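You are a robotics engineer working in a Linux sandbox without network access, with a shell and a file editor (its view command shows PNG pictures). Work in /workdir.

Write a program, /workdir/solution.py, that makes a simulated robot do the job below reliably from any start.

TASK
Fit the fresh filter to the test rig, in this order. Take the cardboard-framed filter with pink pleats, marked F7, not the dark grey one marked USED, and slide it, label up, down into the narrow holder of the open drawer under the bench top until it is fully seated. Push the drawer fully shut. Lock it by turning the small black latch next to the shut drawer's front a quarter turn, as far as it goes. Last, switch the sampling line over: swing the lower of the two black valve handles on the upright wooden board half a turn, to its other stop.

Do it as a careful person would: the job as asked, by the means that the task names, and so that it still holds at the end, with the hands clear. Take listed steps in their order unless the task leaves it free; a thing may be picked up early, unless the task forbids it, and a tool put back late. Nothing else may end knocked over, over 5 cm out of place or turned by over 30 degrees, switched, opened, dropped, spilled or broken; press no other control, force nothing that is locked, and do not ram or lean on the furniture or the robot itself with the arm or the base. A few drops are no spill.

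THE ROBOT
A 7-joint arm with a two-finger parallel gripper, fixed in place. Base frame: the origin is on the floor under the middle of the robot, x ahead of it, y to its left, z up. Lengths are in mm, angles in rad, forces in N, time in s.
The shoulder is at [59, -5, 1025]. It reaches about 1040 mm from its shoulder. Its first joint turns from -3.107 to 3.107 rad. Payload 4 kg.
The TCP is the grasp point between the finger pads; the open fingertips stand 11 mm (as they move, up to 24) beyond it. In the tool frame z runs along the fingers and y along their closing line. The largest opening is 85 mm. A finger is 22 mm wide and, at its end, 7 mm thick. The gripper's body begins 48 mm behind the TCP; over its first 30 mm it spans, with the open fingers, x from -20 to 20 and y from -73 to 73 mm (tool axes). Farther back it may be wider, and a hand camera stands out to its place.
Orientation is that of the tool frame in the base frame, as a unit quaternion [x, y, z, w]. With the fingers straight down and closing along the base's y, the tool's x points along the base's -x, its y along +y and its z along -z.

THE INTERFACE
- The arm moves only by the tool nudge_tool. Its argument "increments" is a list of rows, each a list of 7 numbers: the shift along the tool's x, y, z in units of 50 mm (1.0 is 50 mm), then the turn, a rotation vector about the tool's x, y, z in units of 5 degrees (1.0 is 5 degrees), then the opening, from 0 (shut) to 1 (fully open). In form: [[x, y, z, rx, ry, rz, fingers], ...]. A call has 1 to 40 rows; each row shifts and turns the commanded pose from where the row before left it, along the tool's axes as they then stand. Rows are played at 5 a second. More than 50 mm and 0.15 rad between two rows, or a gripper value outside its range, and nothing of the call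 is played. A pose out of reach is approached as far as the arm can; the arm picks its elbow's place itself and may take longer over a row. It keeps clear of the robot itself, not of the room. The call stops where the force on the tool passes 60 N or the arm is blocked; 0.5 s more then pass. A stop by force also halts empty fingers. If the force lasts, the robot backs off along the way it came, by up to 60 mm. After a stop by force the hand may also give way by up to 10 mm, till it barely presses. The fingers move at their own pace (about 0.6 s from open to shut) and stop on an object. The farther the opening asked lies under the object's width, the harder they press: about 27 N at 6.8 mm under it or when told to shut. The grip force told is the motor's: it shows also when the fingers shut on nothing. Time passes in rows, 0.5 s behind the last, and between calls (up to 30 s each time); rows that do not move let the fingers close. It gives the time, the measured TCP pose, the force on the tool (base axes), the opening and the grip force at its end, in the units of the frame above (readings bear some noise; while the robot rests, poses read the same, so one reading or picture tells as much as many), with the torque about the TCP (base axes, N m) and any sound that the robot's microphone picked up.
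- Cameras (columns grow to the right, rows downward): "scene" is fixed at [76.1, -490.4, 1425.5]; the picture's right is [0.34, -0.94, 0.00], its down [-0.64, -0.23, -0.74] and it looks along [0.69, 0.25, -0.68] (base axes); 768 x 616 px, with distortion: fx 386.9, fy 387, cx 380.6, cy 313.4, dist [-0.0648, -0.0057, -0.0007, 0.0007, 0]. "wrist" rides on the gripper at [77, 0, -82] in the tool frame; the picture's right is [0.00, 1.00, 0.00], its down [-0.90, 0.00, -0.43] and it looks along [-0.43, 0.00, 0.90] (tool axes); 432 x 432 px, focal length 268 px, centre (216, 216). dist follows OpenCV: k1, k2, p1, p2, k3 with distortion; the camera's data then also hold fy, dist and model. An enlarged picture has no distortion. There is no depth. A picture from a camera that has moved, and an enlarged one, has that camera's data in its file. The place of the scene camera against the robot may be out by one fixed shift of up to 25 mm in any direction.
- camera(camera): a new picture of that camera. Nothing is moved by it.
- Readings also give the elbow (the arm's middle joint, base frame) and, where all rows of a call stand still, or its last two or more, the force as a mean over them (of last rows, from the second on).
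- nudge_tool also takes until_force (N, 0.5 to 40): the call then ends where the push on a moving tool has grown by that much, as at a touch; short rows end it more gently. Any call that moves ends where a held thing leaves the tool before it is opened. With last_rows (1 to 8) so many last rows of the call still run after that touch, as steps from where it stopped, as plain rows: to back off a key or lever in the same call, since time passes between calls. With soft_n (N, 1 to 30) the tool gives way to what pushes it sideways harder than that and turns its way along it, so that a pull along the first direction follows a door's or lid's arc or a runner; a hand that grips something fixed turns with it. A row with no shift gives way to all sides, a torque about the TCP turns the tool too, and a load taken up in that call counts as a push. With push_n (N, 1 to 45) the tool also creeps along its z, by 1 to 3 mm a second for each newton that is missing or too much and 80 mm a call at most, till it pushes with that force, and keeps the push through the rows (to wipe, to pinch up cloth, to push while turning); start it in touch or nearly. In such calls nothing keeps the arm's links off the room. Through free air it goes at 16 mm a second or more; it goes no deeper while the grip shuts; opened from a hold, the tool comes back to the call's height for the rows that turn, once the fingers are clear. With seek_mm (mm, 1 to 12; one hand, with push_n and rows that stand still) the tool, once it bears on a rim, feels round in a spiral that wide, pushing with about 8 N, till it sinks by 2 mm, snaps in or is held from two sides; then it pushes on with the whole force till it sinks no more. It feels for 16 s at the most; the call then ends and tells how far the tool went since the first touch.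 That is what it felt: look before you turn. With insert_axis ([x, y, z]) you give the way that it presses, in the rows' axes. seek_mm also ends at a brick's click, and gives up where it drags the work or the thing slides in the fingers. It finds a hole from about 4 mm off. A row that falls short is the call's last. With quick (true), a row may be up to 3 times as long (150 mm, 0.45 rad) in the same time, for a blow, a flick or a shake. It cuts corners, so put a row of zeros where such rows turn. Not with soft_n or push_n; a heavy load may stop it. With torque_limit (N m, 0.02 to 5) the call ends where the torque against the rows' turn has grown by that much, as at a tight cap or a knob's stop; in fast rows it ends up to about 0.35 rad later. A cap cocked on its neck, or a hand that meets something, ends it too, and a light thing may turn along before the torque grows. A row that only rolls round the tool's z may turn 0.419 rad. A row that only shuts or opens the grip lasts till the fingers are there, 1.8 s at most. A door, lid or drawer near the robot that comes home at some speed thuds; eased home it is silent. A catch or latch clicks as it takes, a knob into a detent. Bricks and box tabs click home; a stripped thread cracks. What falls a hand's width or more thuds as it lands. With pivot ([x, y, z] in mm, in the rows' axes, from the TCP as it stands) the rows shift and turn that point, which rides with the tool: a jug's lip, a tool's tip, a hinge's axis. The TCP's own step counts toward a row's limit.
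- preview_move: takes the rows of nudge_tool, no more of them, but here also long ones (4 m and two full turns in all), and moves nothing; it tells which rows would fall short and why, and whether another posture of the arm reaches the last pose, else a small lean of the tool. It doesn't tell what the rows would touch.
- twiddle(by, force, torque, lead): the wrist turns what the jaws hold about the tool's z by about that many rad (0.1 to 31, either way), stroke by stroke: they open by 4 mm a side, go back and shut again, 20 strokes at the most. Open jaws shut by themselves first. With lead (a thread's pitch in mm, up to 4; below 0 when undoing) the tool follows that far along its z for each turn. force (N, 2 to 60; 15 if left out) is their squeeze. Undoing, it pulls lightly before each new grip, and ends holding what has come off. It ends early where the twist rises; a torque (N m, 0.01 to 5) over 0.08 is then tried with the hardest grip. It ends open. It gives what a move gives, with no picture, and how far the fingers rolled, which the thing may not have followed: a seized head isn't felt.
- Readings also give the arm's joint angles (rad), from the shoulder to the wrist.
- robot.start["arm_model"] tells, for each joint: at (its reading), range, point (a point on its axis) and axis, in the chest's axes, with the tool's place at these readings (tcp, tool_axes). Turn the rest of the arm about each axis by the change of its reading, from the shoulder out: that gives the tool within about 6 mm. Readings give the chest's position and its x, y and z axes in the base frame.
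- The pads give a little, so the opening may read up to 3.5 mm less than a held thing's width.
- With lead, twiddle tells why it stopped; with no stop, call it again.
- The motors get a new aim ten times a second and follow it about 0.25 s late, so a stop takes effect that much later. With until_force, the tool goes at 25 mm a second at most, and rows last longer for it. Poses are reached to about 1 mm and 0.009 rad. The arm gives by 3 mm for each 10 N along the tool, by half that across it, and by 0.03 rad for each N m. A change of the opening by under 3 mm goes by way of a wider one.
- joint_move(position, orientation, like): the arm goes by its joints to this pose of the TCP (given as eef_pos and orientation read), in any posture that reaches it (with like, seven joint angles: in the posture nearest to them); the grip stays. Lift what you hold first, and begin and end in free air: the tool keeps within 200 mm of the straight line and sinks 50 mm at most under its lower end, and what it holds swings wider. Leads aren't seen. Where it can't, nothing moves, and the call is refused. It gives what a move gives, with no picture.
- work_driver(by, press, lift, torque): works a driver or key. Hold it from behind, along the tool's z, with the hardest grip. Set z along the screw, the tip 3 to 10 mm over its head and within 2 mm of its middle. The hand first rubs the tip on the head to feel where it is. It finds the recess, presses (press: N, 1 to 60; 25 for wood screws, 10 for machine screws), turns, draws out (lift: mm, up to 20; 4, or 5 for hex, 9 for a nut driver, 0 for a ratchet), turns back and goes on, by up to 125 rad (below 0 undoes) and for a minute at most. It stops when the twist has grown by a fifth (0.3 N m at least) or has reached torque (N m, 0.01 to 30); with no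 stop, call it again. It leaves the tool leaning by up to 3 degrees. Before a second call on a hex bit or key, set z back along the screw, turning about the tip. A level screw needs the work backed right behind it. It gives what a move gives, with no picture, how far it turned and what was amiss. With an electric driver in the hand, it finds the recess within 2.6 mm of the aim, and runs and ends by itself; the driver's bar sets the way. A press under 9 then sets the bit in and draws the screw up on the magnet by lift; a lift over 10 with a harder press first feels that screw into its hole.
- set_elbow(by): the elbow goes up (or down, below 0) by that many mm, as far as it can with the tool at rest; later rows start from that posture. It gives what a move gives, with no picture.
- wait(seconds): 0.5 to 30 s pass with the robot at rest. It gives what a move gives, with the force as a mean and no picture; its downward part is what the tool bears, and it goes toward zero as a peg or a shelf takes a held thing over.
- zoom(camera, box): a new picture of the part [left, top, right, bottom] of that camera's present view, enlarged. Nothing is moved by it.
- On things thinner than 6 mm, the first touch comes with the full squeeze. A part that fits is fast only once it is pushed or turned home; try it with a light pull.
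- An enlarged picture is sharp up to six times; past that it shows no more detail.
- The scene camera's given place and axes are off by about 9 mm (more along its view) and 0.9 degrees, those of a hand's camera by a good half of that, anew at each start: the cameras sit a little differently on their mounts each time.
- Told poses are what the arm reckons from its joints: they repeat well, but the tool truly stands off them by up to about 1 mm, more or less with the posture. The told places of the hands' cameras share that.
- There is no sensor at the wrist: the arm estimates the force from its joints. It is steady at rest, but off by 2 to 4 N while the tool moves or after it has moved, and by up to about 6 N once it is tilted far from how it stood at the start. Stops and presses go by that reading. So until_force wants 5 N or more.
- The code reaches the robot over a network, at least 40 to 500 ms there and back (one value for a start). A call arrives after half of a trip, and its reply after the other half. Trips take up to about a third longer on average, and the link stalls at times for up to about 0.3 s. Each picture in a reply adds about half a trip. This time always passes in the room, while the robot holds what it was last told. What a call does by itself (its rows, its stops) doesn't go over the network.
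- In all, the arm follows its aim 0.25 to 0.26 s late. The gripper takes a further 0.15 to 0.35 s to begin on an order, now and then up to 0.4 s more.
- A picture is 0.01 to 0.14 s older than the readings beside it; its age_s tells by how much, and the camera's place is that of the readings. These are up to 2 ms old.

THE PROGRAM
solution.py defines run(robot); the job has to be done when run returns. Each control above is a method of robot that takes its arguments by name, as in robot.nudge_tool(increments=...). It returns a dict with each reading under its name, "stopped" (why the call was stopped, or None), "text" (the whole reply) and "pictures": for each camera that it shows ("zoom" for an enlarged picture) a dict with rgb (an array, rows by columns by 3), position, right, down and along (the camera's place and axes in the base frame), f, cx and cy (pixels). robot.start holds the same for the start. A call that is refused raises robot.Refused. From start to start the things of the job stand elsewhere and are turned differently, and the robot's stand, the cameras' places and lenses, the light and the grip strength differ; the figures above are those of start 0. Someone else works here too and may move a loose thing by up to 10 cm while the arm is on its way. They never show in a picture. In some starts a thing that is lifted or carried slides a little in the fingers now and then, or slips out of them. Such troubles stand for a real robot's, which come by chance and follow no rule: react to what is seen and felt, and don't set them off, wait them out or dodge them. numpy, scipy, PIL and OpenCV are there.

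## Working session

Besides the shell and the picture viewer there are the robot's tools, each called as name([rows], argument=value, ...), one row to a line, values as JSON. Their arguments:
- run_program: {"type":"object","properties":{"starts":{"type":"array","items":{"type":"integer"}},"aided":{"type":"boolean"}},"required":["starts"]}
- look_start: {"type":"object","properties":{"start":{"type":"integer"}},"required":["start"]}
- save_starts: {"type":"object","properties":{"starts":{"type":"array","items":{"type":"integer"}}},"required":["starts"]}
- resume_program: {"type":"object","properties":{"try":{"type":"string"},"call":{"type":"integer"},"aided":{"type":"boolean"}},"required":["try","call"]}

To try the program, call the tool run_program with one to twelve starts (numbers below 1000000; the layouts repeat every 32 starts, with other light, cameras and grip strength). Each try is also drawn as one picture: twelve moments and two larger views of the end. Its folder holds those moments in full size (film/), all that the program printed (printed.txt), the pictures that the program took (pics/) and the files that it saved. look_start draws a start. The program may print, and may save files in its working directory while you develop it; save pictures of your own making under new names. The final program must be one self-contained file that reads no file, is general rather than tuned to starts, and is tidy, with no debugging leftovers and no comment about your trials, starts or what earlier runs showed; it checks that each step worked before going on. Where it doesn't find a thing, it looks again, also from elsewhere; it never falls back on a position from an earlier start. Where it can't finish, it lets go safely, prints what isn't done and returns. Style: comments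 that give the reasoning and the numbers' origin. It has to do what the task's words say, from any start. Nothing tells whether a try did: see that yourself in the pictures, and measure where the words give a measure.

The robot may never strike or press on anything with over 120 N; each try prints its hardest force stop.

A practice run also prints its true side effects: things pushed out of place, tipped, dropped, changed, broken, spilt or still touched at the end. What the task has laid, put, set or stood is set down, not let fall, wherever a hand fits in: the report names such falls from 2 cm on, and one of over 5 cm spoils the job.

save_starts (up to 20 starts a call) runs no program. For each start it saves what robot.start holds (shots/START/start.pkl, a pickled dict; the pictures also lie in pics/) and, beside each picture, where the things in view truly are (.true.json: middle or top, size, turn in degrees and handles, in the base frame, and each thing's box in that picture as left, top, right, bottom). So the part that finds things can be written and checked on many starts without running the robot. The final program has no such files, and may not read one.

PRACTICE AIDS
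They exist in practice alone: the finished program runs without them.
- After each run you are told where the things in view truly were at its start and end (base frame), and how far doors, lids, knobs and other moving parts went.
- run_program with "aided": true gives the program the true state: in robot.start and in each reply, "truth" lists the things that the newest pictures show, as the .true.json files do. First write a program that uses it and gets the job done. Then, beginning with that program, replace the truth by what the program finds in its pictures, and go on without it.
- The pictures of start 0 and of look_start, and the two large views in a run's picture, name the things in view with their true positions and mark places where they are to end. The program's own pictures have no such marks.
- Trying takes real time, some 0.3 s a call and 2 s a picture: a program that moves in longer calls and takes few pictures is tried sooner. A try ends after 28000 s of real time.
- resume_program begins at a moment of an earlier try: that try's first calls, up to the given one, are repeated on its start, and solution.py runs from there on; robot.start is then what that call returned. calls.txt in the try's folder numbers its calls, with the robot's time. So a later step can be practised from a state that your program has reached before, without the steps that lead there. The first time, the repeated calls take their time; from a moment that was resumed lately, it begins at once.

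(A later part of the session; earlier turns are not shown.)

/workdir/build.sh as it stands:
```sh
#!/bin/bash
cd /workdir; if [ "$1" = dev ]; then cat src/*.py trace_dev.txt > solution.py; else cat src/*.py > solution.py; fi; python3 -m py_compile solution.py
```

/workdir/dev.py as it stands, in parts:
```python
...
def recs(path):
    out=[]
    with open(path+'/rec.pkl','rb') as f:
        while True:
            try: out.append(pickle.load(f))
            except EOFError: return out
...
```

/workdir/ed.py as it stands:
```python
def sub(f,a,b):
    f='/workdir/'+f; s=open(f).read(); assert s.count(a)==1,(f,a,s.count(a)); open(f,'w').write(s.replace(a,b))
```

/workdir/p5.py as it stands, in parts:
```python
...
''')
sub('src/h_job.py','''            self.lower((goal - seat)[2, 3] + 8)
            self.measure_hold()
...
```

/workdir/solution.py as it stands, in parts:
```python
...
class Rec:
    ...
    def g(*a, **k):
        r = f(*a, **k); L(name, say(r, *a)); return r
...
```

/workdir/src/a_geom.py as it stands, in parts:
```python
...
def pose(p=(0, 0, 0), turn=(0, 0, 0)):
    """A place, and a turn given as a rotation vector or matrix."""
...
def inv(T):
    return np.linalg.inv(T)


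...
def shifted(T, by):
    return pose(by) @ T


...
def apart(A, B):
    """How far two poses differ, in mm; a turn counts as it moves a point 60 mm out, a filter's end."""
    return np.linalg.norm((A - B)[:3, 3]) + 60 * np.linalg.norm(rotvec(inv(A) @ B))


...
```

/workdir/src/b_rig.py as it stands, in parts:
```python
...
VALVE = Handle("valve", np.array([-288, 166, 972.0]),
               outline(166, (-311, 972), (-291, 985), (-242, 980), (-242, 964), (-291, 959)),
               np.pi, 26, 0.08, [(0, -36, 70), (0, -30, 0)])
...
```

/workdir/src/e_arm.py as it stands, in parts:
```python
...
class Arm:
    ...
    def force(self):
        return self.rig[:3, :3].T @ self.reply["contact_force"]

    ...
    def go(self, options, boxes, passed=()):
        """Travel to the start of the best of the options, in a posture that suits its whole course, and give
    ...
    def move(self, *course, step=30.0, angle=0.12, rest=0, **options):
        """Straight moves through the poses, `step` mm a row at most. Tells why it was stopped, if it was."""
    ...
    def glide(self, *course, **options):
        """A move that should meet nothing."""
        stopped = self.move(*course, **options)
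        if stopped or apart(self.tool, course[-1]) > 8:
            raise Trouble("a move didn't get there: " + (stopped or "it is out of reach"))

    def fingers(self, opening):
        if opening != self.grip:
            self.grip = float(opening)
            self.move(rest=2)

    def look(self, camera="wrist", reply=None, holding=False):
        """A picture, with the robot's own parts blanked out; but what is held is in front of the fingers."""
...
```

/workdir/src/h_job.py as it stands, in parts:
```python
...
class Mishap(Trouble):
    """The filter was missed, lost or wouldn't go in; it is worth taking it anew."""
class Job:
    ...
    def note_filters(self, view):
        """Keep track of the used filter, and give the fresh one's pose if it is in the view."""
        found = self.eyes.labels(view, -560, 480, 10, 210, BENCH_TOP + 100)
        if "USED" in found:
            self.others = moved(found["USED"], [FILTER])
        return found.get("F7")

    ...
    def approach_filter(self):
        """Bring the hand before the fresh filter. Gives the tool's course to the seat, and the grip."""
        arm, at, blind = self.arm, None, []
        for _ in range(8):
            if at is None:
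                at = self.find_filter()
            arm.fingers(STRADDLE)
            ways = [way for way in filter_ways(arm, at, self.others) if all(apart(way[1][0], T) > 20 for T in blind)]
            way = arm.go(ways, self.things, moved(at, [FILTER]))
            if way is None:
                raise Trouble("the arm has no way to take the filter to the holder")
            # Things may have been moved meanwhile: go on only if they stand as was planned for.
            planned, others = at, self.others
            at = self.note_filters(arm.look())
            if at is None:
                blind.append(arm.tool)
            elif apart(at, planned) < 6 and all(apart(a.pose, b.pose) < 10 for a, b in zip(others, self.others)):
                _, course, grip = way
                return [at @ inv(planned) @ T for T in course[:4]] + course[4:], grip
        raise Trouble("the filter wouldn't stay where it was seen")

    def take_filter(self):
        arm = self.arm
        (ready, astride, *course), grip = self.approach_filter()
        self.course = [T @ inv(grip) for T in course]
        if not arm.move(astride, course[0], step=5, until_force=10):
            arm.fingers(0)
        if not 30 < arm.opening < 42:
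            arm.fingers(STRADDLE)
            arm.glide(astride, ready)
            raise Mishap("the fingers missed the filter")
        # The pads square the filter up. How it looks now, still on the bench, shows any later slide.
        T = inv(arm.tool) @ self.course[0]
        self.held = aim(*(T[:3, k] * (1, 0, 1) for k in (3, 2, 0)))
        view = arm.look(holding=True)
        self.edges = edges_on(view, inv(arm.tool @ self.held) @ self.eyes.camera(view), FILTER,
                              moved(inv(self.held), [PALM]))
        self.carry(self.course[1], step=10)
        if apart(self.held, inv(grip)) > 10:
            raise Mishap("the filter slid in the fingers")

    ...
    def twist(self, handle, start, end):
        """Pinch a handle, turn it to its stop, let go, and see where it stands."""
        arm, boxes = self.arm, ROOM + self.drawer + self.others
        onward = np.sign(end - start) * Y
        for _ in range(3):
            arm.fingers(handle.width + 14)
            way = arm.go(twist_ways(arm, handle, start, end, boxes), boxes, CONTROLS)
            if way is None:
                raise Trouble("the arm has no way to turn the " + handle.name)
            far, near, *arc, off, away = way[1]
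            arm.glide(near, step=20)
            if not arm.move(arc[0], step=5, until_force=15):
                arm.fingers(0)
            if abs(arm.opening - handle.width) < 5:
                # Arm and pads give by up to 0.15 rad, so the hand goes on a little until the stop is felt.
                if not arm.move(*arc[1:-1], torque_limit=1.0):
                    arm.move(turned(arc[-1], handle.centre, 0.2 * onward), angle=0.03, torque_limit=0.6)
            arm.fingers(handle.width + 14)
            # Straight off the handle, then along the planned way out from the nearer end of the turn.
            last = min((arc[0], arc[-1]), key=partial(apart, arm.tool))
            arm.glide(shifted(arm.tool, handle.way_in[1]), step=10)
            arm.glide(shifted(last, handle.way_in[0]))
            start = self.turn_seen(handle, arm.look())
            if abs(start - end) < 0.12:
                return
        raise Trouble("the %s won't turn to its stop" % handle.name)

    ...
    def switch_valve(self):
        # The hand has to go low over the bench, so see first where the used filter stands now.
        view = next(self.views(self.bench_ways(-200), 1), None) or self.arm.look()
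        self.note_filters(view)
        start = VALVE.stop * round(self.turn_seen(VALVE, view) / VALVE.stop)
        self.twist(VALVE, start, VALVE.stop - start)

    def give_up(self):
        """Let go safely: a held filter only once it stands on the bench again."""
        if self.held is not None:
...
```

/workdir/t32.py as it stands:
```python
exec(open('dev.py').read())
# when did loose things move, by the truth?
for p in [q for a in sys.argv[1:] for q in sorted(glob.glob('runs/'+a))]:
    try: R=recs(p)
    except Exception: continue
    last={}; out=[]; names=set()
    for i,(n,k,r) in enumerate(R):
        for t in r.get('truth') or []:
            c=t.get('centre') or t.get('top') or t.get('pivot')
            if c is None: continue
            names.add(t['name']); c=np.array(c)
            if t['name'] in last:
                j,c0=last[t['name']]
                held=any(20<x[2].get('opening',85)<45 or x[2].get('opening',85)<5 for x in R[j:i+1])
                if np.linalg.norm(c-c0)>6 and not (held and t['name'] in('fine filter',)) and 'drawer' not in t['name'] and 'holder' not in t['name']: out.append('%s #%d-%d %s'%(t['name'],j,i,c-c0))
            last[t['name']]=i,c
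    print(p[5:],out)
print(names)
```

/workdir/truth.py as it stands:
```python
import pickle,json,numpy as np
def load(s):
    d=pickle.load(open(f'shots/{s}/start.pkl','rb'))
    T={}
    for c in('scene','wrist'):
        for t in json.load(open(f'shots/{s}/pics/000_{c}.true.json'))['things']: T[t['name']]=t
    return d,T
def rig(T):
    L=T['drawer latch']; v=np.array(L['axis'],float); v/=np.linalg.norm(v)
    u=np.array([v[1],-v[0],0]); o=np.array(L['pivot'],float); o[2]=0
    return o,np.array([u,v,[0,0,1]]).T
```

run_program(starts=[10,15,16,18,19,20,21,23], aided=true)

```text
start 10: the program ran to its end; ended at 175 s after 68 calls; force stops 0; side effects: none; picture: runs/012_start10/film.png
truly, at the start (base frame, mm): fine filter middle [258.0, -753.0, 950.0], turned 72.0 degrees; holder in the filter drawer top [258.0, -470.0, 695.0], turned -135.0 degrees; filter drawer middle [190.0, -400.0, 717.0], slid to 390.0 (shut 0.0, open 390.0); drawer latch middle [287.0, -592.0, 755.0], turned to 90.0 degrees (shut 0.0, open 90.0); lower sample valve middle [612.0, -523.0, 972.0], turned to -90.0 degrees (shut -90.0, open 90.0)
truly, at the end (base frame, mm): filter drawer middle [466.0, -675.0, 717.0], slid to -0.0 (shut 0.0, open 390.0); drawer latch middle [290.0, -589.0, 750.0], turned to -0.0 degrees (shut 0.0, open 90.0); lower sample valve middle [626.0, -510.0, 972.0], turned to 89.7 degrees (shut -90.0, open 90.0); upper pressure valve middle [624.0, -511.0, 1089.0], turned to 90.0 degrees (shut -90.0, open 90.0); valve board middle [654.0, -547.0, 1018.0], turned -137.0 degrees; board earth clip middle [719.0, -492.0, 946.0], turned -136.0 degrees; downstream earth lead middle [607.0, -690.0, 995.0]; diluter tube middle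 [737.0, -635.0, 1004.0]; upstream sample tube middle [823.0, -449.0, 1074.0]; board earth lead middle [818.0, -460.0, 912.0]; downstream pressure tube middle [488.0, -743.0, 1098.0]; upstream clamp knob middle [862.0, -423.0, 1006.0], turned to 0.0 degrees (shut 0.0, open 180.0); upstream pressure tube middle [860.0, -370.0, 1090.0]; valve earth lead middle [876.0, -569.0, 1000.0]; downstream sample tube middle [451.0, -776.0, 1042.0]; front blue clip middle [848.0, -671.0, 1031.0], turned -135.0 degrees
truly, parts that move: filter drawer slides from 0 (shut) to 390 (open) mm: 390 at the start, -0 to 390 on the way, -0 at the end; drawer latch turns from 0 (shut) to 90 (open) degrees: 90 at the start, -0 to 90 on the way, -0 at the end; lower sample valve turns from -90 (shut) to 90 (open) degrees: -90 at the start, -90 to 89.7 on the way, 89.7 at the end; upper pressure valve turns from -90 (shut) to 90 (open) degrees: 90 at the start, 90 to 90 on the way, 90 at the end; downstream clamp knob turns from 0 (shut) to 180 (open) degrees: 0 at the start, 0 to 0 on the way, 0 at the end; downstream probe carriage slides from -20 (shut) to 40 (open) mm: -0 at the start, -0 to -0 on the way, -0 at the end; manometer zero key slides from 0 (shut) to 2 (open) mm: -0 at the start, -0 to -0 on the way, -0 at the end; manometer hold key slides from 0 (shut) to 2 (open) mm: -0 at the start, -0 to -0 on the way, -0 at the end
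The filter is seated, the drawer shut and locked, and the valve switched.

start 15: the program ran to its end; ended at 180 s after 65 calls; force stops 0; side effects: none; picture: runs/012_start15/film.png
truly, at the start (base frame, mm): fine filter middle [666.0, 301.0, 950.0], turned -113.0 degrees; holder in the filter drawer top [541.0, 188.0, 695.0], turned -45.0 degrees; filter drawer middle [470.0, 119.0, 717.0], slid to 390.0 (shut 0.0, open 390.0); drawer latch middle [663.0, 216.0, 755.0], turned to 90.0 degrees (shut 0.0, open 90.0); lower sample valve middle [594.0, 541.0, 972.0], turned to -90.0 degrees (shut -90.0, open 90.0)
truly, at the end (base frame, mm): filter drawer middle [746.0, 395.0, 717.0], slid to -0.0 (shut 0.0, open 390.0); drawer latch middle [659.0, 220.0, 750.0], turned to -0.0 degrees (shut 0.0, open 90.0); lower sample valve middle [578.0, 558.0, 972.0], turned to 90.0 degrees (shut -90.0, open 90.0); upper pressure valve middle [580.0, 556.0, 1089.0], turned to 90.0 degrees (shut -90.0, open 90.0); valve board middle [616.0, 585.0, 1018.0], turned -47.0 degrees; downstream earth lead middle [760.0, 537.0, 996.0]; diluter tube middle [706.0, 667.0, 1004.0]; upstream sample tube middle [519.0, 754.0, 1074.0]; board earth lead middle [529.0, 748.0, 911.0]; upstream clamp knob middle [493.0, 791.0, 1006.0], turned to 0.0 degrees (shut 0.0, open 180.0); downstream pressure tube middle [812.0, 418.0, 1098.0]; upstream pressure tube middle [441.0, 791.0, 1090.0]; downstream sample tube middle [845.0, 381.0, 1042.0]; front blue clip middle [742.0, 777.0, 1031.0], turned -45.0 degrees; upstream probe carriage middle [464.0, 836.0, 993.0], slid to -0.0 (shut -20.0, open 40.0); clogged filter middle [769.0, 250.0, 950.0], turned -45.0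 degrees
truly, parts that move: filter drawer slides from 0 (shut) to 390 (open) mm: 390 at the start, -0 to 390 on the way, -0 at the end; drawer latch turns from 0 (shut) to 90 (open) degrees: 90 at the start, -0 to 90 on the way, -0 at the end; lower sample valve turns from -90 (shut) to 90 (open) degrees: -90 at the start, -90 to 90 on the way, 90 at the end; upper pressure valve turns from -90 (shut) to 90 (open) degrees: 90 at the start, 90 to 90 on the way, 90 at the end; downstream clamp knob turns from 0 (shut) to 180 (open) degrees: 0 at the start, 0 to 0 on the way, 0 at the end; downstream probe carriage slides from -20 (shut) to 40 (open) mm: -0 at the start, -0 to -0 on the way, -0 at the end; upstream clamp knob turns from 0 (shut) to 180 (open) degrees: 0 at the start, 0 to 0 on the way, 0 at the end; upstream probe carriage slides from -20 (shut) to 40 (open) mm: -0 at the start, -0 to -0 on the way, -0 at the end
The filter is seated, the drawer shut and locked, and the valve switched.

start 16: the program ran to its end; ended at 194 s after 72 calls; force stops 0; side effects: none; picture: runs/012_start16/film.png
truly, at the start (base frame, mm): fine filter middle [757.0, 273.0, 950.0], turned 83.0 degrees; holder in the filter drawer top [612.0, 117.0, 695.0], turned -45.0 degrees; filter drawer middle [541.0, 48.0, 717.0], slid to 390.0 (shut 0.0, open 390.0); drawer latch middle [733.0, 145.0, 755.0], turned to 90.0 degrees (shut 0.0, open 90.0); lower sample valve middle [665.0, 471.0, 972.0], turned to -90.0 degrees (shut -90.0, open 90.0)
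truly, at the end (base frame, mm): filter drawer middle [817.0, 324.0, 717.0], slid to -0.0 (shut 0.0, open 390.0); drawer latch middle [730.0, 149.0, 750.0], turned to 0.0 degrees (shut 0.0, open 90.0); lower sample valve middle [652.0, 482.0, 972.0], turned to 90.0 degrees (shut -90.0, open 90.0); upper pressure valve middle [654.0, 480.0, 1089.0], turned to 90.0 degrees (shut -90.0, open 90.0); valve board middle [689.0, 510.0, 1018.0], turned -46.0 degrees; downstream earth lead middle [832.0, 466.0, 994.0]; upstream sample tube middle [591.0, 680.0, 1073.0]; downstream pressure tube middle [886.0, 346.0, 1099.0]; upstream clamp knob middle [564.0, 720.0, 1006.0], turned to 0.0 degrees (shut 0.0, open 180.0); upstream pressure tube middle [513.0, 717.0, 1090.0]; valve earth lead middle [711.0, 733.0, 1000.0]; downstream sample tube middle [918.0, 309.0, 1042.0]; upstream probe carriage middle [535.0, 766.0, 993.0], slid to -0.0 (shut -20.0, open 40.0); downstream earth clip middle [968.0, 356.0, 995.0], turned -45.0 degrees; upstream probe stand middle [517.0, 810.0, 1025.0], turned -45.0 degrees; clogged filter middle [852.0, 167.0, 950.0], turned -45.0 degrees
truly, parts that move: filter drawer slides from 0 (shut) to 390 (open) mm: 390 at the start, -0 to 390 on the way, -0 at the end; drawer latch turns from 0 (shut) to 90 (open) degrees: 90 at the start, -0 to 90 on the way, 0 at the end; lower sample valve turns from -90 (shut) to 90 (open) degrees: -90 at the start, -90 to 90 on the way, 90 at the end; upper pressure valve turns from -90 (shut) to 90 (open) degrees: 90 at the start, 90 to 90 on the way, 90 at the end; downstream clamp knob turns from 0 (shut) to 180 (open) degrees: 0 at the start, 0 to 0 on the way, 0 at the end; downstream probe carriage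 slides from -20 (shut) to 40 (open) mm: -0 at the start, -0 to -0 on the way, -0 at the end; upstream clamp knob turns from 0 (shut) to 180 (open) degrees: 0 at the start, 0 to 0 on the way, 0 at the end; upstream probe carriage slides from -20 (shut) to 40 (open) mm: -0 at the start, -0 to -0 on the way, -0 at the end
The filter is seated, the drawer shut and locked, and the valve switched.

start 18: the program ran to its end; ended at 167 s after 60 calls; force stops 0; side effects: none; picture: runs/012_start18/film.png
truly, at the start (base frame, mm): fine filter middle [497.0, 518.0, 950.0], turned -167.0 degrees; holder in the filter drawer top [550.0, 315.0, 695.0], turned 0.0 degrees; filter drawer middle [549.0, 217.0, 717.0], slid to 390.0 (shut 0.0, open 390.0); drawer latch middle [616.0, 421.0, 755.0], turned to 90.0 degrees (shut 0.0, open 90.0); lower sample valve middle [338.0, 603.0, 972.0], turned to -90.0 degrees (shut -90.0, open 90.0); upper pressure valve middle [321.0, 602.0, 1089.0], turned to 90.0 degrees (shut -90.0, open 90.0); upstream pressure tube middle [54.0, 668.0, 1090.0]; upstream sample tube middle [135.0, 698.0, 1074.0]; upstream clamp knob middle [90.0, 708.0, 1006.0], turned to 0.0 degrees (shut 0.0, open 180.0); board earth clip middle [239.0, 654.0, 946.0], turned 0.0 degrees; valve board middle [324.0, 649.0, 1018.0], turned 0.0 degrees; upstream probe carriage middle [37.0, 720.0, 993.0], slid to -0.0 (shut -20.0, open 40.0)
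truly, at the end (base frame, mm): filter drawer middle [549.0, 607.0, 717.0], slid to -0.0 (shut 0.0, open 390.0); drawer latch middle [611.0, 421.0, 750.0], turned to -0.0 degrees (shut 0.0, open 90.0); lower sample valve middle [317.0, 604.0, 972.0], turned to 89.9 degrees (shut -90.0, open 90.0); upper pressure valve middle [320.0, 604.0, 1089.0], turned to 90.0 degrees (shut -90.0, open 90.0); valve board middle [324.0, 650.0, 1018.0], turned -2.0 degrees; downstream earth lead middle [458.0, 718.0, 995.0]; upstream sample tube middle [136.0, 700.0, 1074.0]; board earth lead middle [146.0, 704.0, 912.0]; downstream pressure tube middle [580.0, 671.0, 1098.0]; upstream clamp knob middle [90.0, 708.0, 1006.0], turned to 0.0 degrees (shut 0.0, open 180.0); upstream pressure tube middle [54.0, 671.0, 1090.0]; valve earth lead middle [183.0, 822.0, 1000.0]; clogged filter middle [632.0, 520.0, 950.0], turned 0.0 degrees; downstream sample tube middle [629.0, 668.0, 1041.0]; front blue clip middle [275.0, 874.0, 1031.0], turned 0.0 degrees; upstream probe carriage middle [37.0, 720.0, 993.0], slid to -0.0 (shut -20.0, open 40.0)
truly, parts that move: filter drawer slides from 0 (shut) to 390 (open) mm: 390 at the start, -0 to 390 on the way, -0 at the end; drawer latch turns from 0 (shut) to 90 (open) degrees: 90 at the start, -0 to 90 on the way, -0 at the end; lower sample valve turns from -90 (shut) to 90 (open) degrees: -90 at the start, -90 to 89.9 on the way, 89.9 at the end; upper pressure valve turns from -90 (shut) to 90 (open) degrees: 90 at the start, 90 to 90 on the way, 90 at the end; upstream clamp knob turns from 0 (shut) to 180 (open) degrees: 0 at the start, 0 to 0 on the way, 0 at the end; upstream probe carriage slides from -20 (shut) to 40 (open) mm: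 -0 at the start, -0 to -0 on the way, -0 at the end; downstream probe carriage slides from -20 (shut) to 40 (open) mm: -0 at the start, -0 to -0 on the way, -0 at the end; downstream clamp knob turns from 0 (shut) to 180 (open) degrees: 0 at the start, 0 to 0 on the way, 0 at the end
The filter is seated, the drawer shut and locked, and the valve switched.

start 19: the program ran to its end; ended at 168 s after 62 calls; force stops 0; side effects: none; picture: runs/012_start19/film.png
truly, at the start (base frame, mm): fine filter middle [664.0, -459.0, 950.0], turned 83.0 degrees; holder in the filter drawer top [415.0, -550.0, 695.0], turned -90.0 degrees; filter drawer middle [317.0, -549.0, 717.0], slid to 390.0 (shut 0.0, open 390.0); drawer latch middle [521.0, -616.0, 755.0], turned to 90.0 degrees (shut 0.0, open 90.0); lower sample valve middle [703.0, -338.0, 972.0], turned to -90.0 degrees (shut -90.0, open 90.0); upper pressure valve middle [702.0, -321.0, 1089.0], turned to 90.0 degrees (shut -90.0, open 90.0); upstream pressure tube middle [768.0, -54.0, 1090.0]
truly, at the end (base frame, mm): filter drawer middle [707.0, -549.0, 717.0], slid to -0.0 (shut 0.0, open 390.0); drawer latch middle [521.0, -611.0, 750.0], turned to 0.1 degrees (shut 0.0, open 90.0); lower sample valve middle [704.0, -318.0, 972.0], turned to 90.0 degrees (shut -90.0, open 90.0); upper pressure valve middle [704.0, -321.0, 1089.0], turned to 90.0 degrees (shut -90.0, open 90.0); valve board middle [750.0, -325.0, 1018.0], turned -91.0 degrees; downstream earth lead middle [818.0, -459.0, 995.0]; upstream sample tube middle [800.0, -136.0, 1074.0]; board earth lead middle [803.0, -146.0, 912.0]; clogged filter middle [620.0, -594.0, 950.0], turned -90.0 degrees; downstream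 pressure tube middle [772.0, -581.0, 1098.0]; upstream clamp knob middle [808.0, -90.0, 1006.0], turned to 0.0 degrees (shut 0.0, open 180.0); upstream pressure tube middle [770.0, -54.0, 1090.0]; valve earth lead middle [922.0, -183.0, 1000.0]; downstream sample tube middle [768.0, -630.0, 1041.0]; front blue clip middle [974.0, -275.0, 1031.0], turned -90.0 degrees; upstream probe carriage middle [820.0, -37.0, 993.0], slid to -0.0 (shut -20.0, open 40.0)
truly, parts that move: filter drawer slides from 0 (shut) to 390 (open) mm: 390 at the start, -0 to 390 on the way, -0 at the end; drawer latch turns from 0 (shut) to 90 (open) degrees: 90 at the start, -0 to 90 on the way, 0.1 at the end; lower sample valve turns from -90 (shut) to 90 (open) degrees: -90 at the start, -90 to 90 on the way, 90 at the end; upper pressure valve turns from -90 (shut) to 90 (open) degrees: 90 at the start, 90 to 90 on the way, 90 at the end; downstream probe carriage slides from -20 (shut) to 40 (open) mm: -0 at the start, -0 to -0 on the way, -0 at the end; downstream clamp knob turns from 0 (shut) to 180 (open) degrees: 0 at the start, 0 to 0 on the way, 0 at the end; purge key slides from 0 (shut) to 2 (open) mm: -0 at the start, -0 to -0 on the way, -0 at the end; upstream clamp knob turns from 0 (shut) to 180 (open) degrees: 0 at the start, 0 to 0 on the way, 0 at the end
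The filter is seated, the drawer shut and locked, and the valve switched.

start 20: the program ran to its end; ended at 176 s after 60 calls; force stops 0; side effects: none; picture: runs/012_start20/film.png
truly, at the start (base frame, mm): fine filter middle [558.0, -176.0, 950.0], turned 130.0 degrees; holder in the filter drawer top [365.0, -450.0, 695.0], turned -90.0 degrees; filter drawer middle [267.0, -449.0, 717.0], slid to 390.0 (shut 0.0, open 390.0); drawer latch middle [471.0, -516.0, 755.0], turned to 90.0 degrees (shut 0.0, open 90.0); lower sample valve middle [653.0, -238.0, 972.0], turned to -90.0 degrees (shut -90.0, open 90.0); upper pressure valve middle [652.0, -221.0, 1089.0], turned to 90.0 degrees (shut -90.0, open 90.0); clogged filter middle [570.0, -431.0, 950.0], turned -90.0 degrees; valve board middle [699.0, -224.0, 1018.0], turned -90.0 degrees; board earth clip middle [704.0, -139.0, 946.0], turned -90.0 degrees; downstream pressure tube middle [723.0, -480.0, 1099.0]; downstream earth lead middle [768.0, -358.0, 995.0]; upstream sample tube middle [748.0, -36.0, 1074.0]; downstream sample tube middle [719.0, -529.0, 1041.0]; upstream pressure tube middle [718.0, 46.0, 1090.0]; diluter tube middle [820.0, -228.0, 1004.0]
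truly, at the end (base frame, mm): filter drawer middle [657.0, -449.0, 717.0], slid to -0.0 (shut 0.0, open 390.0); drawer latch middle [471.0, -511.0, 750.0], turned to 0.0 degrees (shut 0.0, open 90.0); lower sample valve middle [652.0, -218.0, 972.0], turned to 89.9 degrees (shut -90.0, open 90.0); upper pressure valve middle [652.0, -221.0, 1089.0], turned to 90.0 degrees (shut -90.0, open 90.0); valve board middle [698.0, -226.0, 1018.0], turned -92.0 degrees; downstream earth lead middle [767.0, -359.0, 995.0]; clogged filter middle [570.0, -431.0, 950.0], turned -90.0 degrees; diluter tube middle [820.0, -228.0, 1003.0]; upstream sample tube middle [749.0, -36.0, 1074.0]; downstream pressure tube middle [720.0, -481.0, 1098.0]; upstream clamp knob middle [758.0, 10.0, 1006.0], turned to 0.0 degrees (shut 0.0, open 180.0); upstream pressure tube middle [720.0, 45.0, 1090.0]; valve earth lead middle [871.0, -84.0, 1000.0]; downstream sample tube middle [717.0, -530.0, 1042.0]; front blue clip middle [924.0, -175.0, 1031.0], turned -90.0 degrees; upstream probe carriage middle [770.0, 63.0, 993.0], slid to -0.0 (shut -20.0, open 40.0)
truly, parts that move: filter drawer slides from 0 (shut) to 390 (open) mm: 390 at the start, -0 to 390 on the way, -0 at the end; drawer latch turns from 0 (shut) to 90 (open) degrees: 90 at the start, -0 to 90 on the way, 0 at the end; lower sample valve turns from -90 (shut) to 90 (open) degrees: -90 at the start, -90 to 89.9 on the way, 89.9 at the end; upper pressure valve turns from -90 (shut) to 90 (open) degrees: 90 at the start, 90 to 90 on the way, 90 at the end; upstream clamp knob turns from 0 (shut) to 180 (open) degrees: 0 at the start, 0 to 0 on the way, 0 at the end; upstream probe carriage slides from -20 (shut) to 40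 (open) mm: -0 at the start, -0 to -0 on the way, -0 at the end; downstream probe carriage slides from -20 (shut) to 40 (open) mm: -0 at the start, -0 to -0 on the way, -0 at the end; downstream clamp knob turns from 0 (shut) to 180 (open) degrees: 0 at the start, 0 to 0 on the way, 0 at the end
The filter is seated, the drawer shut and locked, and the valve switched.

start 21: the program ran to its end; ended at 157 s after 62 calls; force stops 0; side effects: none; picture: runs/012_start21/film.png
truly, at the start (base frame, mm): fine filter middle [676.0, 484.0, 950.0], turned 82.0 degrees; holder in the filter drawer top [541.0, 258.0, 695.0], turned -45.0 degrees; filter drawer middle [470.0, 190.0, 717.0], slid to 390.0 (shut 0.0, open 390.0); drawer latch middle [663.0, 287.0, 755.0], turned to 90.0 degrees (shut 0.0, open 90.0); lower sample valve middle [594.0, 612.0, 972.0], turned to -90.0 degrees (shut -90.0, open 90.0)
truly, at the end (base frame, mm): filter drawer middle [746.0, 465.0, 717.0], slid to -0.0 (shut 0.0, open 390.0); drawer latch middle [659.0, 290.0, 750.0], turned to -0.0 degrees (shut 0.0, open 90.0); lower sample valve middle [581.0, 625.0, 972.0], turned to 90.0 degrees (shut -90.0, open 90.0); upper pressure valve middle [582.0, 623.0, 1089.0], turned to 90.0 degrees (shut -90.0, open 90.0); valve board middle [617.0, 654.0, 1018.0], turned -45.0 degrees; downstream earth lead middle [761.0, 608.0, 995.0]; diluter tube middle [705.0, 737.0, 1004.0]; upstream sample tube middle [519.0, 822.0, 1074.0]; upstream clamp knob middle [493.0, 862.0, 1006.0], turned to 0.0 degrees (shut 0.0, open 180.0); downstream pressure tube middle [815.0, 490.0, 1099.0]; upstream pressure tube middle [440.0, 859.0, 1090.0]; valve earth lead middle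 [639.0, 877.0, 1000.0]; downstream sample tube middle [847.0, 452.0, 1041.0]; front blue clip middle [742.0, 848.0, 1031.0], turned -45.0 degrees; clogged filter middle [757.0, 332.0, 950.0], turned -45.0 degrees; upstream probe carriage middle [464.0, 907.0, 993.0], slid to -0.0 (shut -20.0, open 40.0)
truly, parts that move: filter drawer slides from 0 (shut) to 390 (open) mm: 390 at the start, -0 to 390 on the way, -0 at the end; drawer latch turns from 0 (shut) to 90 (open) degrees: 90 at the start, -0 to 90 on the way, -0 at the end; lower sample valve turns from -90 (shut) to 90 (open) degrees: -90 at the start, -90 to 90 on the way, 90 at the end; upper pressure valve turns from -90 (shut) to 90 (open) degrees: 90 at the start, 90 to 90 on the way, 90 at the end; downstream probe carriage slides from -20 (shut) to 40 (open) mm: -0 at the start, -0 to -0 on the way, -0 at the end; downstream clamp knob turns from 0 (shut) to 180 (open) degrees: 0 at the start, 0 to 0 on the way, 0 at the end; upstream clamp knob turns from 0 (shut) to 180 (open) degrees: 0 at the start, 0 to 0 on the way, 0 at the end; upstream probe carriage slides from -20 (shut) to 40 (open) mm: -0 at the start, -0 to -0 on the way, -0 at the end
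The filter is seated, the drawer shut and locked, and the valve switched.

start 23: the program ran to its end; ended at 164 s after 59 calls; force stops 0; side effects: none; picture: runs/012_start23/film.png
truly, at the start (base frame, mm): fine filter middle [489.0, 559.0, 950.0], turned 55.0 degrees; holder in the filter drawer top [541.0, 187.0, 695.0], turned -45.0 degrees; filter drawer middle [470.0, 119.0, 717.0], slid to 390.0 (shut 0.0, open 390.0); drawer latch middle [663.0, 216.0, 755.0], turned to 90.0 degrees (shut 0.0, open 90.0); lower sample valve middle [594.0, 541.0, 972.0], turned to -90.0 degrees (shut -90.0, open 90.0)
truly, at the end (base frame, mm): filter drawer middle [746.0, 395.0, 717.0], slid to -0.0 (shut 0.0, open 390.0); drawer latch middle [659.0, 219.0, 750.0], turned to 0.0 degrees (shut 0.0, open 90.0); lower sample valve middle [582.0, 552.0, 972.0], turned to 89.7 degrees (shut -90.0, open 90.0); upper pressure valve middle [583.0, 550.0, 1089.0], turned to 90.0 degrees (shut -90.0, open 90.0); valve board middle [619.0, 580.0, 1018.0], turned -46.0 degrees; downstream earth lead middle [762.0, 536.0, 994.0]; diluter tube middle [706.0, 665.0, 1003.0]; upstream sample tube middle [520.0, 750.0, 1073.0]; downstream pressure tube middle [815.0, 416.0, 1098.0]; upstream clamp knob middle [493.0, 791.0, 1006.0], turned to -0.0 degrees (shut 0.0, open 180.0); clogged filter middle [729.0, 289.0, 950.0], turned -45.0 degrees; upstream pressure tube middle [442.0, 787.0, 1090.0]; downstream sample tube middle [848.0, 379.0, 1042.0]; front blue clip middle [742.0, 777.0, 1031.0], turned -45.0 degrees; upstream probe carriage middle [464.0, 836.0, 993.0], slid to -0.0 (shut -20.0, open 40.0); downstream earth clip middle [897.0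, 426.0, 995.0], turned -45.0 degrees
truly, parts that move: filter drawer slides from 0 (shut) to 390 (open) mm: 390 at the start, -0 to 390 on the way, -0 at the end; drawer latch turns from 0 (shut) to 90 (open) degrees: 90 at the start, -0 to 90 on the way, 0 at the end; lower sample valve turns from -90 (shut) to 90 (open) degrees: -90 at the start, -90 to 89.7 on the way, 89.7 at the end; upper pressure valve turns from -90 (shut) to 90 (open) degrees: 90 at the start, 90 to 90 on the way, 90 at the end; upstream clamp knob turns from 0 (shut) to 180 (open) degrees: 0 at the start, 0 to 0 on the way, -0 at the end; upstream probe carriage slides from -20 (shut) to 40 (open) mm: -0 at the start, -0 to -0 on the way, -0 at the end; downstream probe carriage slides from -20 (shut) to 40 (open) mm: -0 at the start, -0 to -0 on the way, -0 at the end; downstream clamp knob turns from 0 (shut) to 180 (open) degrees: 0 at the start, 0 to 0 on the way, 0 at the end
The filter is seated, the drawer shut and locked, and the valve switched.
```

```bash
cd /workdir && cat > t33.py <<'E'
exec(open('dev.py').read())
import re
for p in [q for a in sys.argv[1:] for q in sorted(glob.glob('runs/'+a))]:
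    L=open(p+'/log.txt').read().splitlines(); out=[]
    for l in L:
        if l.startswith(('TROUBLE','REFUSED','Traceback')): out.append(l[:70])
        m=re.match(r'in_hand moved \[(.*?)\] r\[(.*?)\]',l)
        if m:
            a,b=(np.array(g.split(),float) for g in m.groups())
            if np.linalg.norm(a)>2.5 or np.linalg.norm(b)>2.5: out.append('slide %s %.0fdeg'%(a[[0,2]],b[1]))
        if l.startswith('proud'): out.append(l)
        if l.startswith('turn_of'): out.append(l[8:])
    F=[np.linalg.norm(r['contact_force']) for n,k,r in recs(p) if 'contact_force' in r]
    lab=[l for l in L if l.startswith('labels')]
    print(p[5:],'maxF %.0f'%max(F),'labels',len(lab),out,lab[-2][lab[-2].find('TRUE'):] if 'TRUE' in lab[-2] else '')
E
python3 t33.py '012*'; python3 t32.py '012*' | sed 's/lower sample valve[^]]*]//' | head -8
```

```text
012_start10 maxF 9 labels 5 ['proud 0.4', 'proud -0.1', '-89.7', '-6.3', '182.9'] TRUE [ -67.5 -116.7  745. ] r[ -0.   -0.  -90.1] tilt 0
012_start15 maxF 5 labels 5 ['proud 0.5', 'proud 0.5', '-87.3', '-8.6', '184.3'] TRUE [ -66.4 -116.9  745. ] r[ 0.   0.  90.8] tilt 0
012_start16 maxF 7 labels 5 ['slide [ 0.1 -2.7] 1deg', 'proud 2.0', 'proud -0.6', '-89.7', '-6.0', '181.7'] TRUE [ -66.1 -115.4  745. ] r[  0.    0.  -89.9] tilt 0
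012_start18 maxF 12 labels 4 ['proud 0.8', 'proud 0.7', '-90.8', '-9.1', '183.1'] TRUE [ -64.9 -116.6  745. ] r[ -0.   -0.  -90.1] tilt 0
012_start19 maxF 3 labels 4 ['proud 1.4', 'proud -0.7', '-89.7', '-9.0', '182.6'] TRUE [ -64.1 -118.8  745. ] r[ -0.   -0.  -90.1] tilt 0
012_start20 maxF 9 labels 4 ['slide [ 0.8 -3.2] 0deg', 'proud 2.5', 'proud 0.1', '-95.1', '-3.5', '180.5'] TRUE [ -65.8 -115.9  745. ] r[ -0.  -0. -90.] tilt 0
012_start21 maxF 5 labels 4 ['proud 0.8', 'proud 1.7', '-90.0', '-8.5', '179.4'] TRUE [ -65.7 -116.   745. ] r[  0.   0. -90.] tilt 0
012_start23 maxF 6 labels 4 ['proud 0.7', 'proud 0.3', '-89.0', '-8.8', '180.5'] TRUE [ -67.  -117.9  745. ] r[ 0.   0.  90.1] tilt 0
012_start10 ['fine filter #12-13 [3. 8. 2.]', '']
012_start15 ['']
012_start16 ['', 'upper pressure valve #67-68 [-4. -5. -2.]']
012_start18 ['']
012_start19 ['']
012_start20 ['']
012_start21 ['']
012_start23 ['fine filter #9-10 [-5. -7.  2.]', '']
```

```bash
cd /workdir && cat > p6.py <<'E'
from ed import sub
f='src/h_job.py'
sub(f,'''        """Bring the hand before the fresh filter. Gives the tool's course to the seat, and the grip."""''',
'''        """Bring the hand before the fresh filter. Gives its pose, the tool's course to the seat, and the grip."""''')
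sub(f,'''                return [at @ inv(planned)''','''                return at, [at @ inv(planned)''')
sub(f,'''        (ready, astride, *course), grip = self.approach_filter()
        self.course = [T @ inv(grip) for T in course]
        if not arm.move(astride, course[0], step=5, until_force=10):
            arm.fingers(0)
        if not 30 < arm.opening < 42:
''','''        at, (ready, astride, *course), grip = self.approach_filter()
        self.course = [T @ inv(grip) for T in course]
        # A last look from just over it. So near, the label may be out of view; then touch has to tell.
        stopped = arm.move(astride @ pose(-45 * Z), step=5, until_force=10)
        seen = self.note_filters(arm.look())
        if stopped or (seen is not None and apart(seen, at) > 8):
            arm.glide(ready)
            raise Mishap("the filter was moved")
        if not arm.move(astride, course[0], step=5, until_force=10):
            arm.fingers(0)
        if not 30 < arm.opening < 42:
''')
sub(f,'''        onward = np.sign(end - start) * Y
''','''        onward = np.sign(end - start)
''')
sub(f,'0.2 * onward), angle','0.2 * onward * Y), angle')
sub(f,'''            if abs(start - end) < 0.12:
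''','''            if onward * (end - start) < 0.12:  # what the sight of so small a thing is good to
''')
sub(f,'''        self.twist(VALVE, start, VALVE.stop - start)
''','''        self.twist(VALVE, start, VALVE.stop - start)
        # Leave the hand well clear of the handles.
        self.arm.go([(up / 100, [shifted(self.arm.tool, (0, up - 180, up))]) for up in (60, 90, 120)], self.things)
''')
E
python3 p6.py && ./build.sh dev
```

```text
(no output)
```

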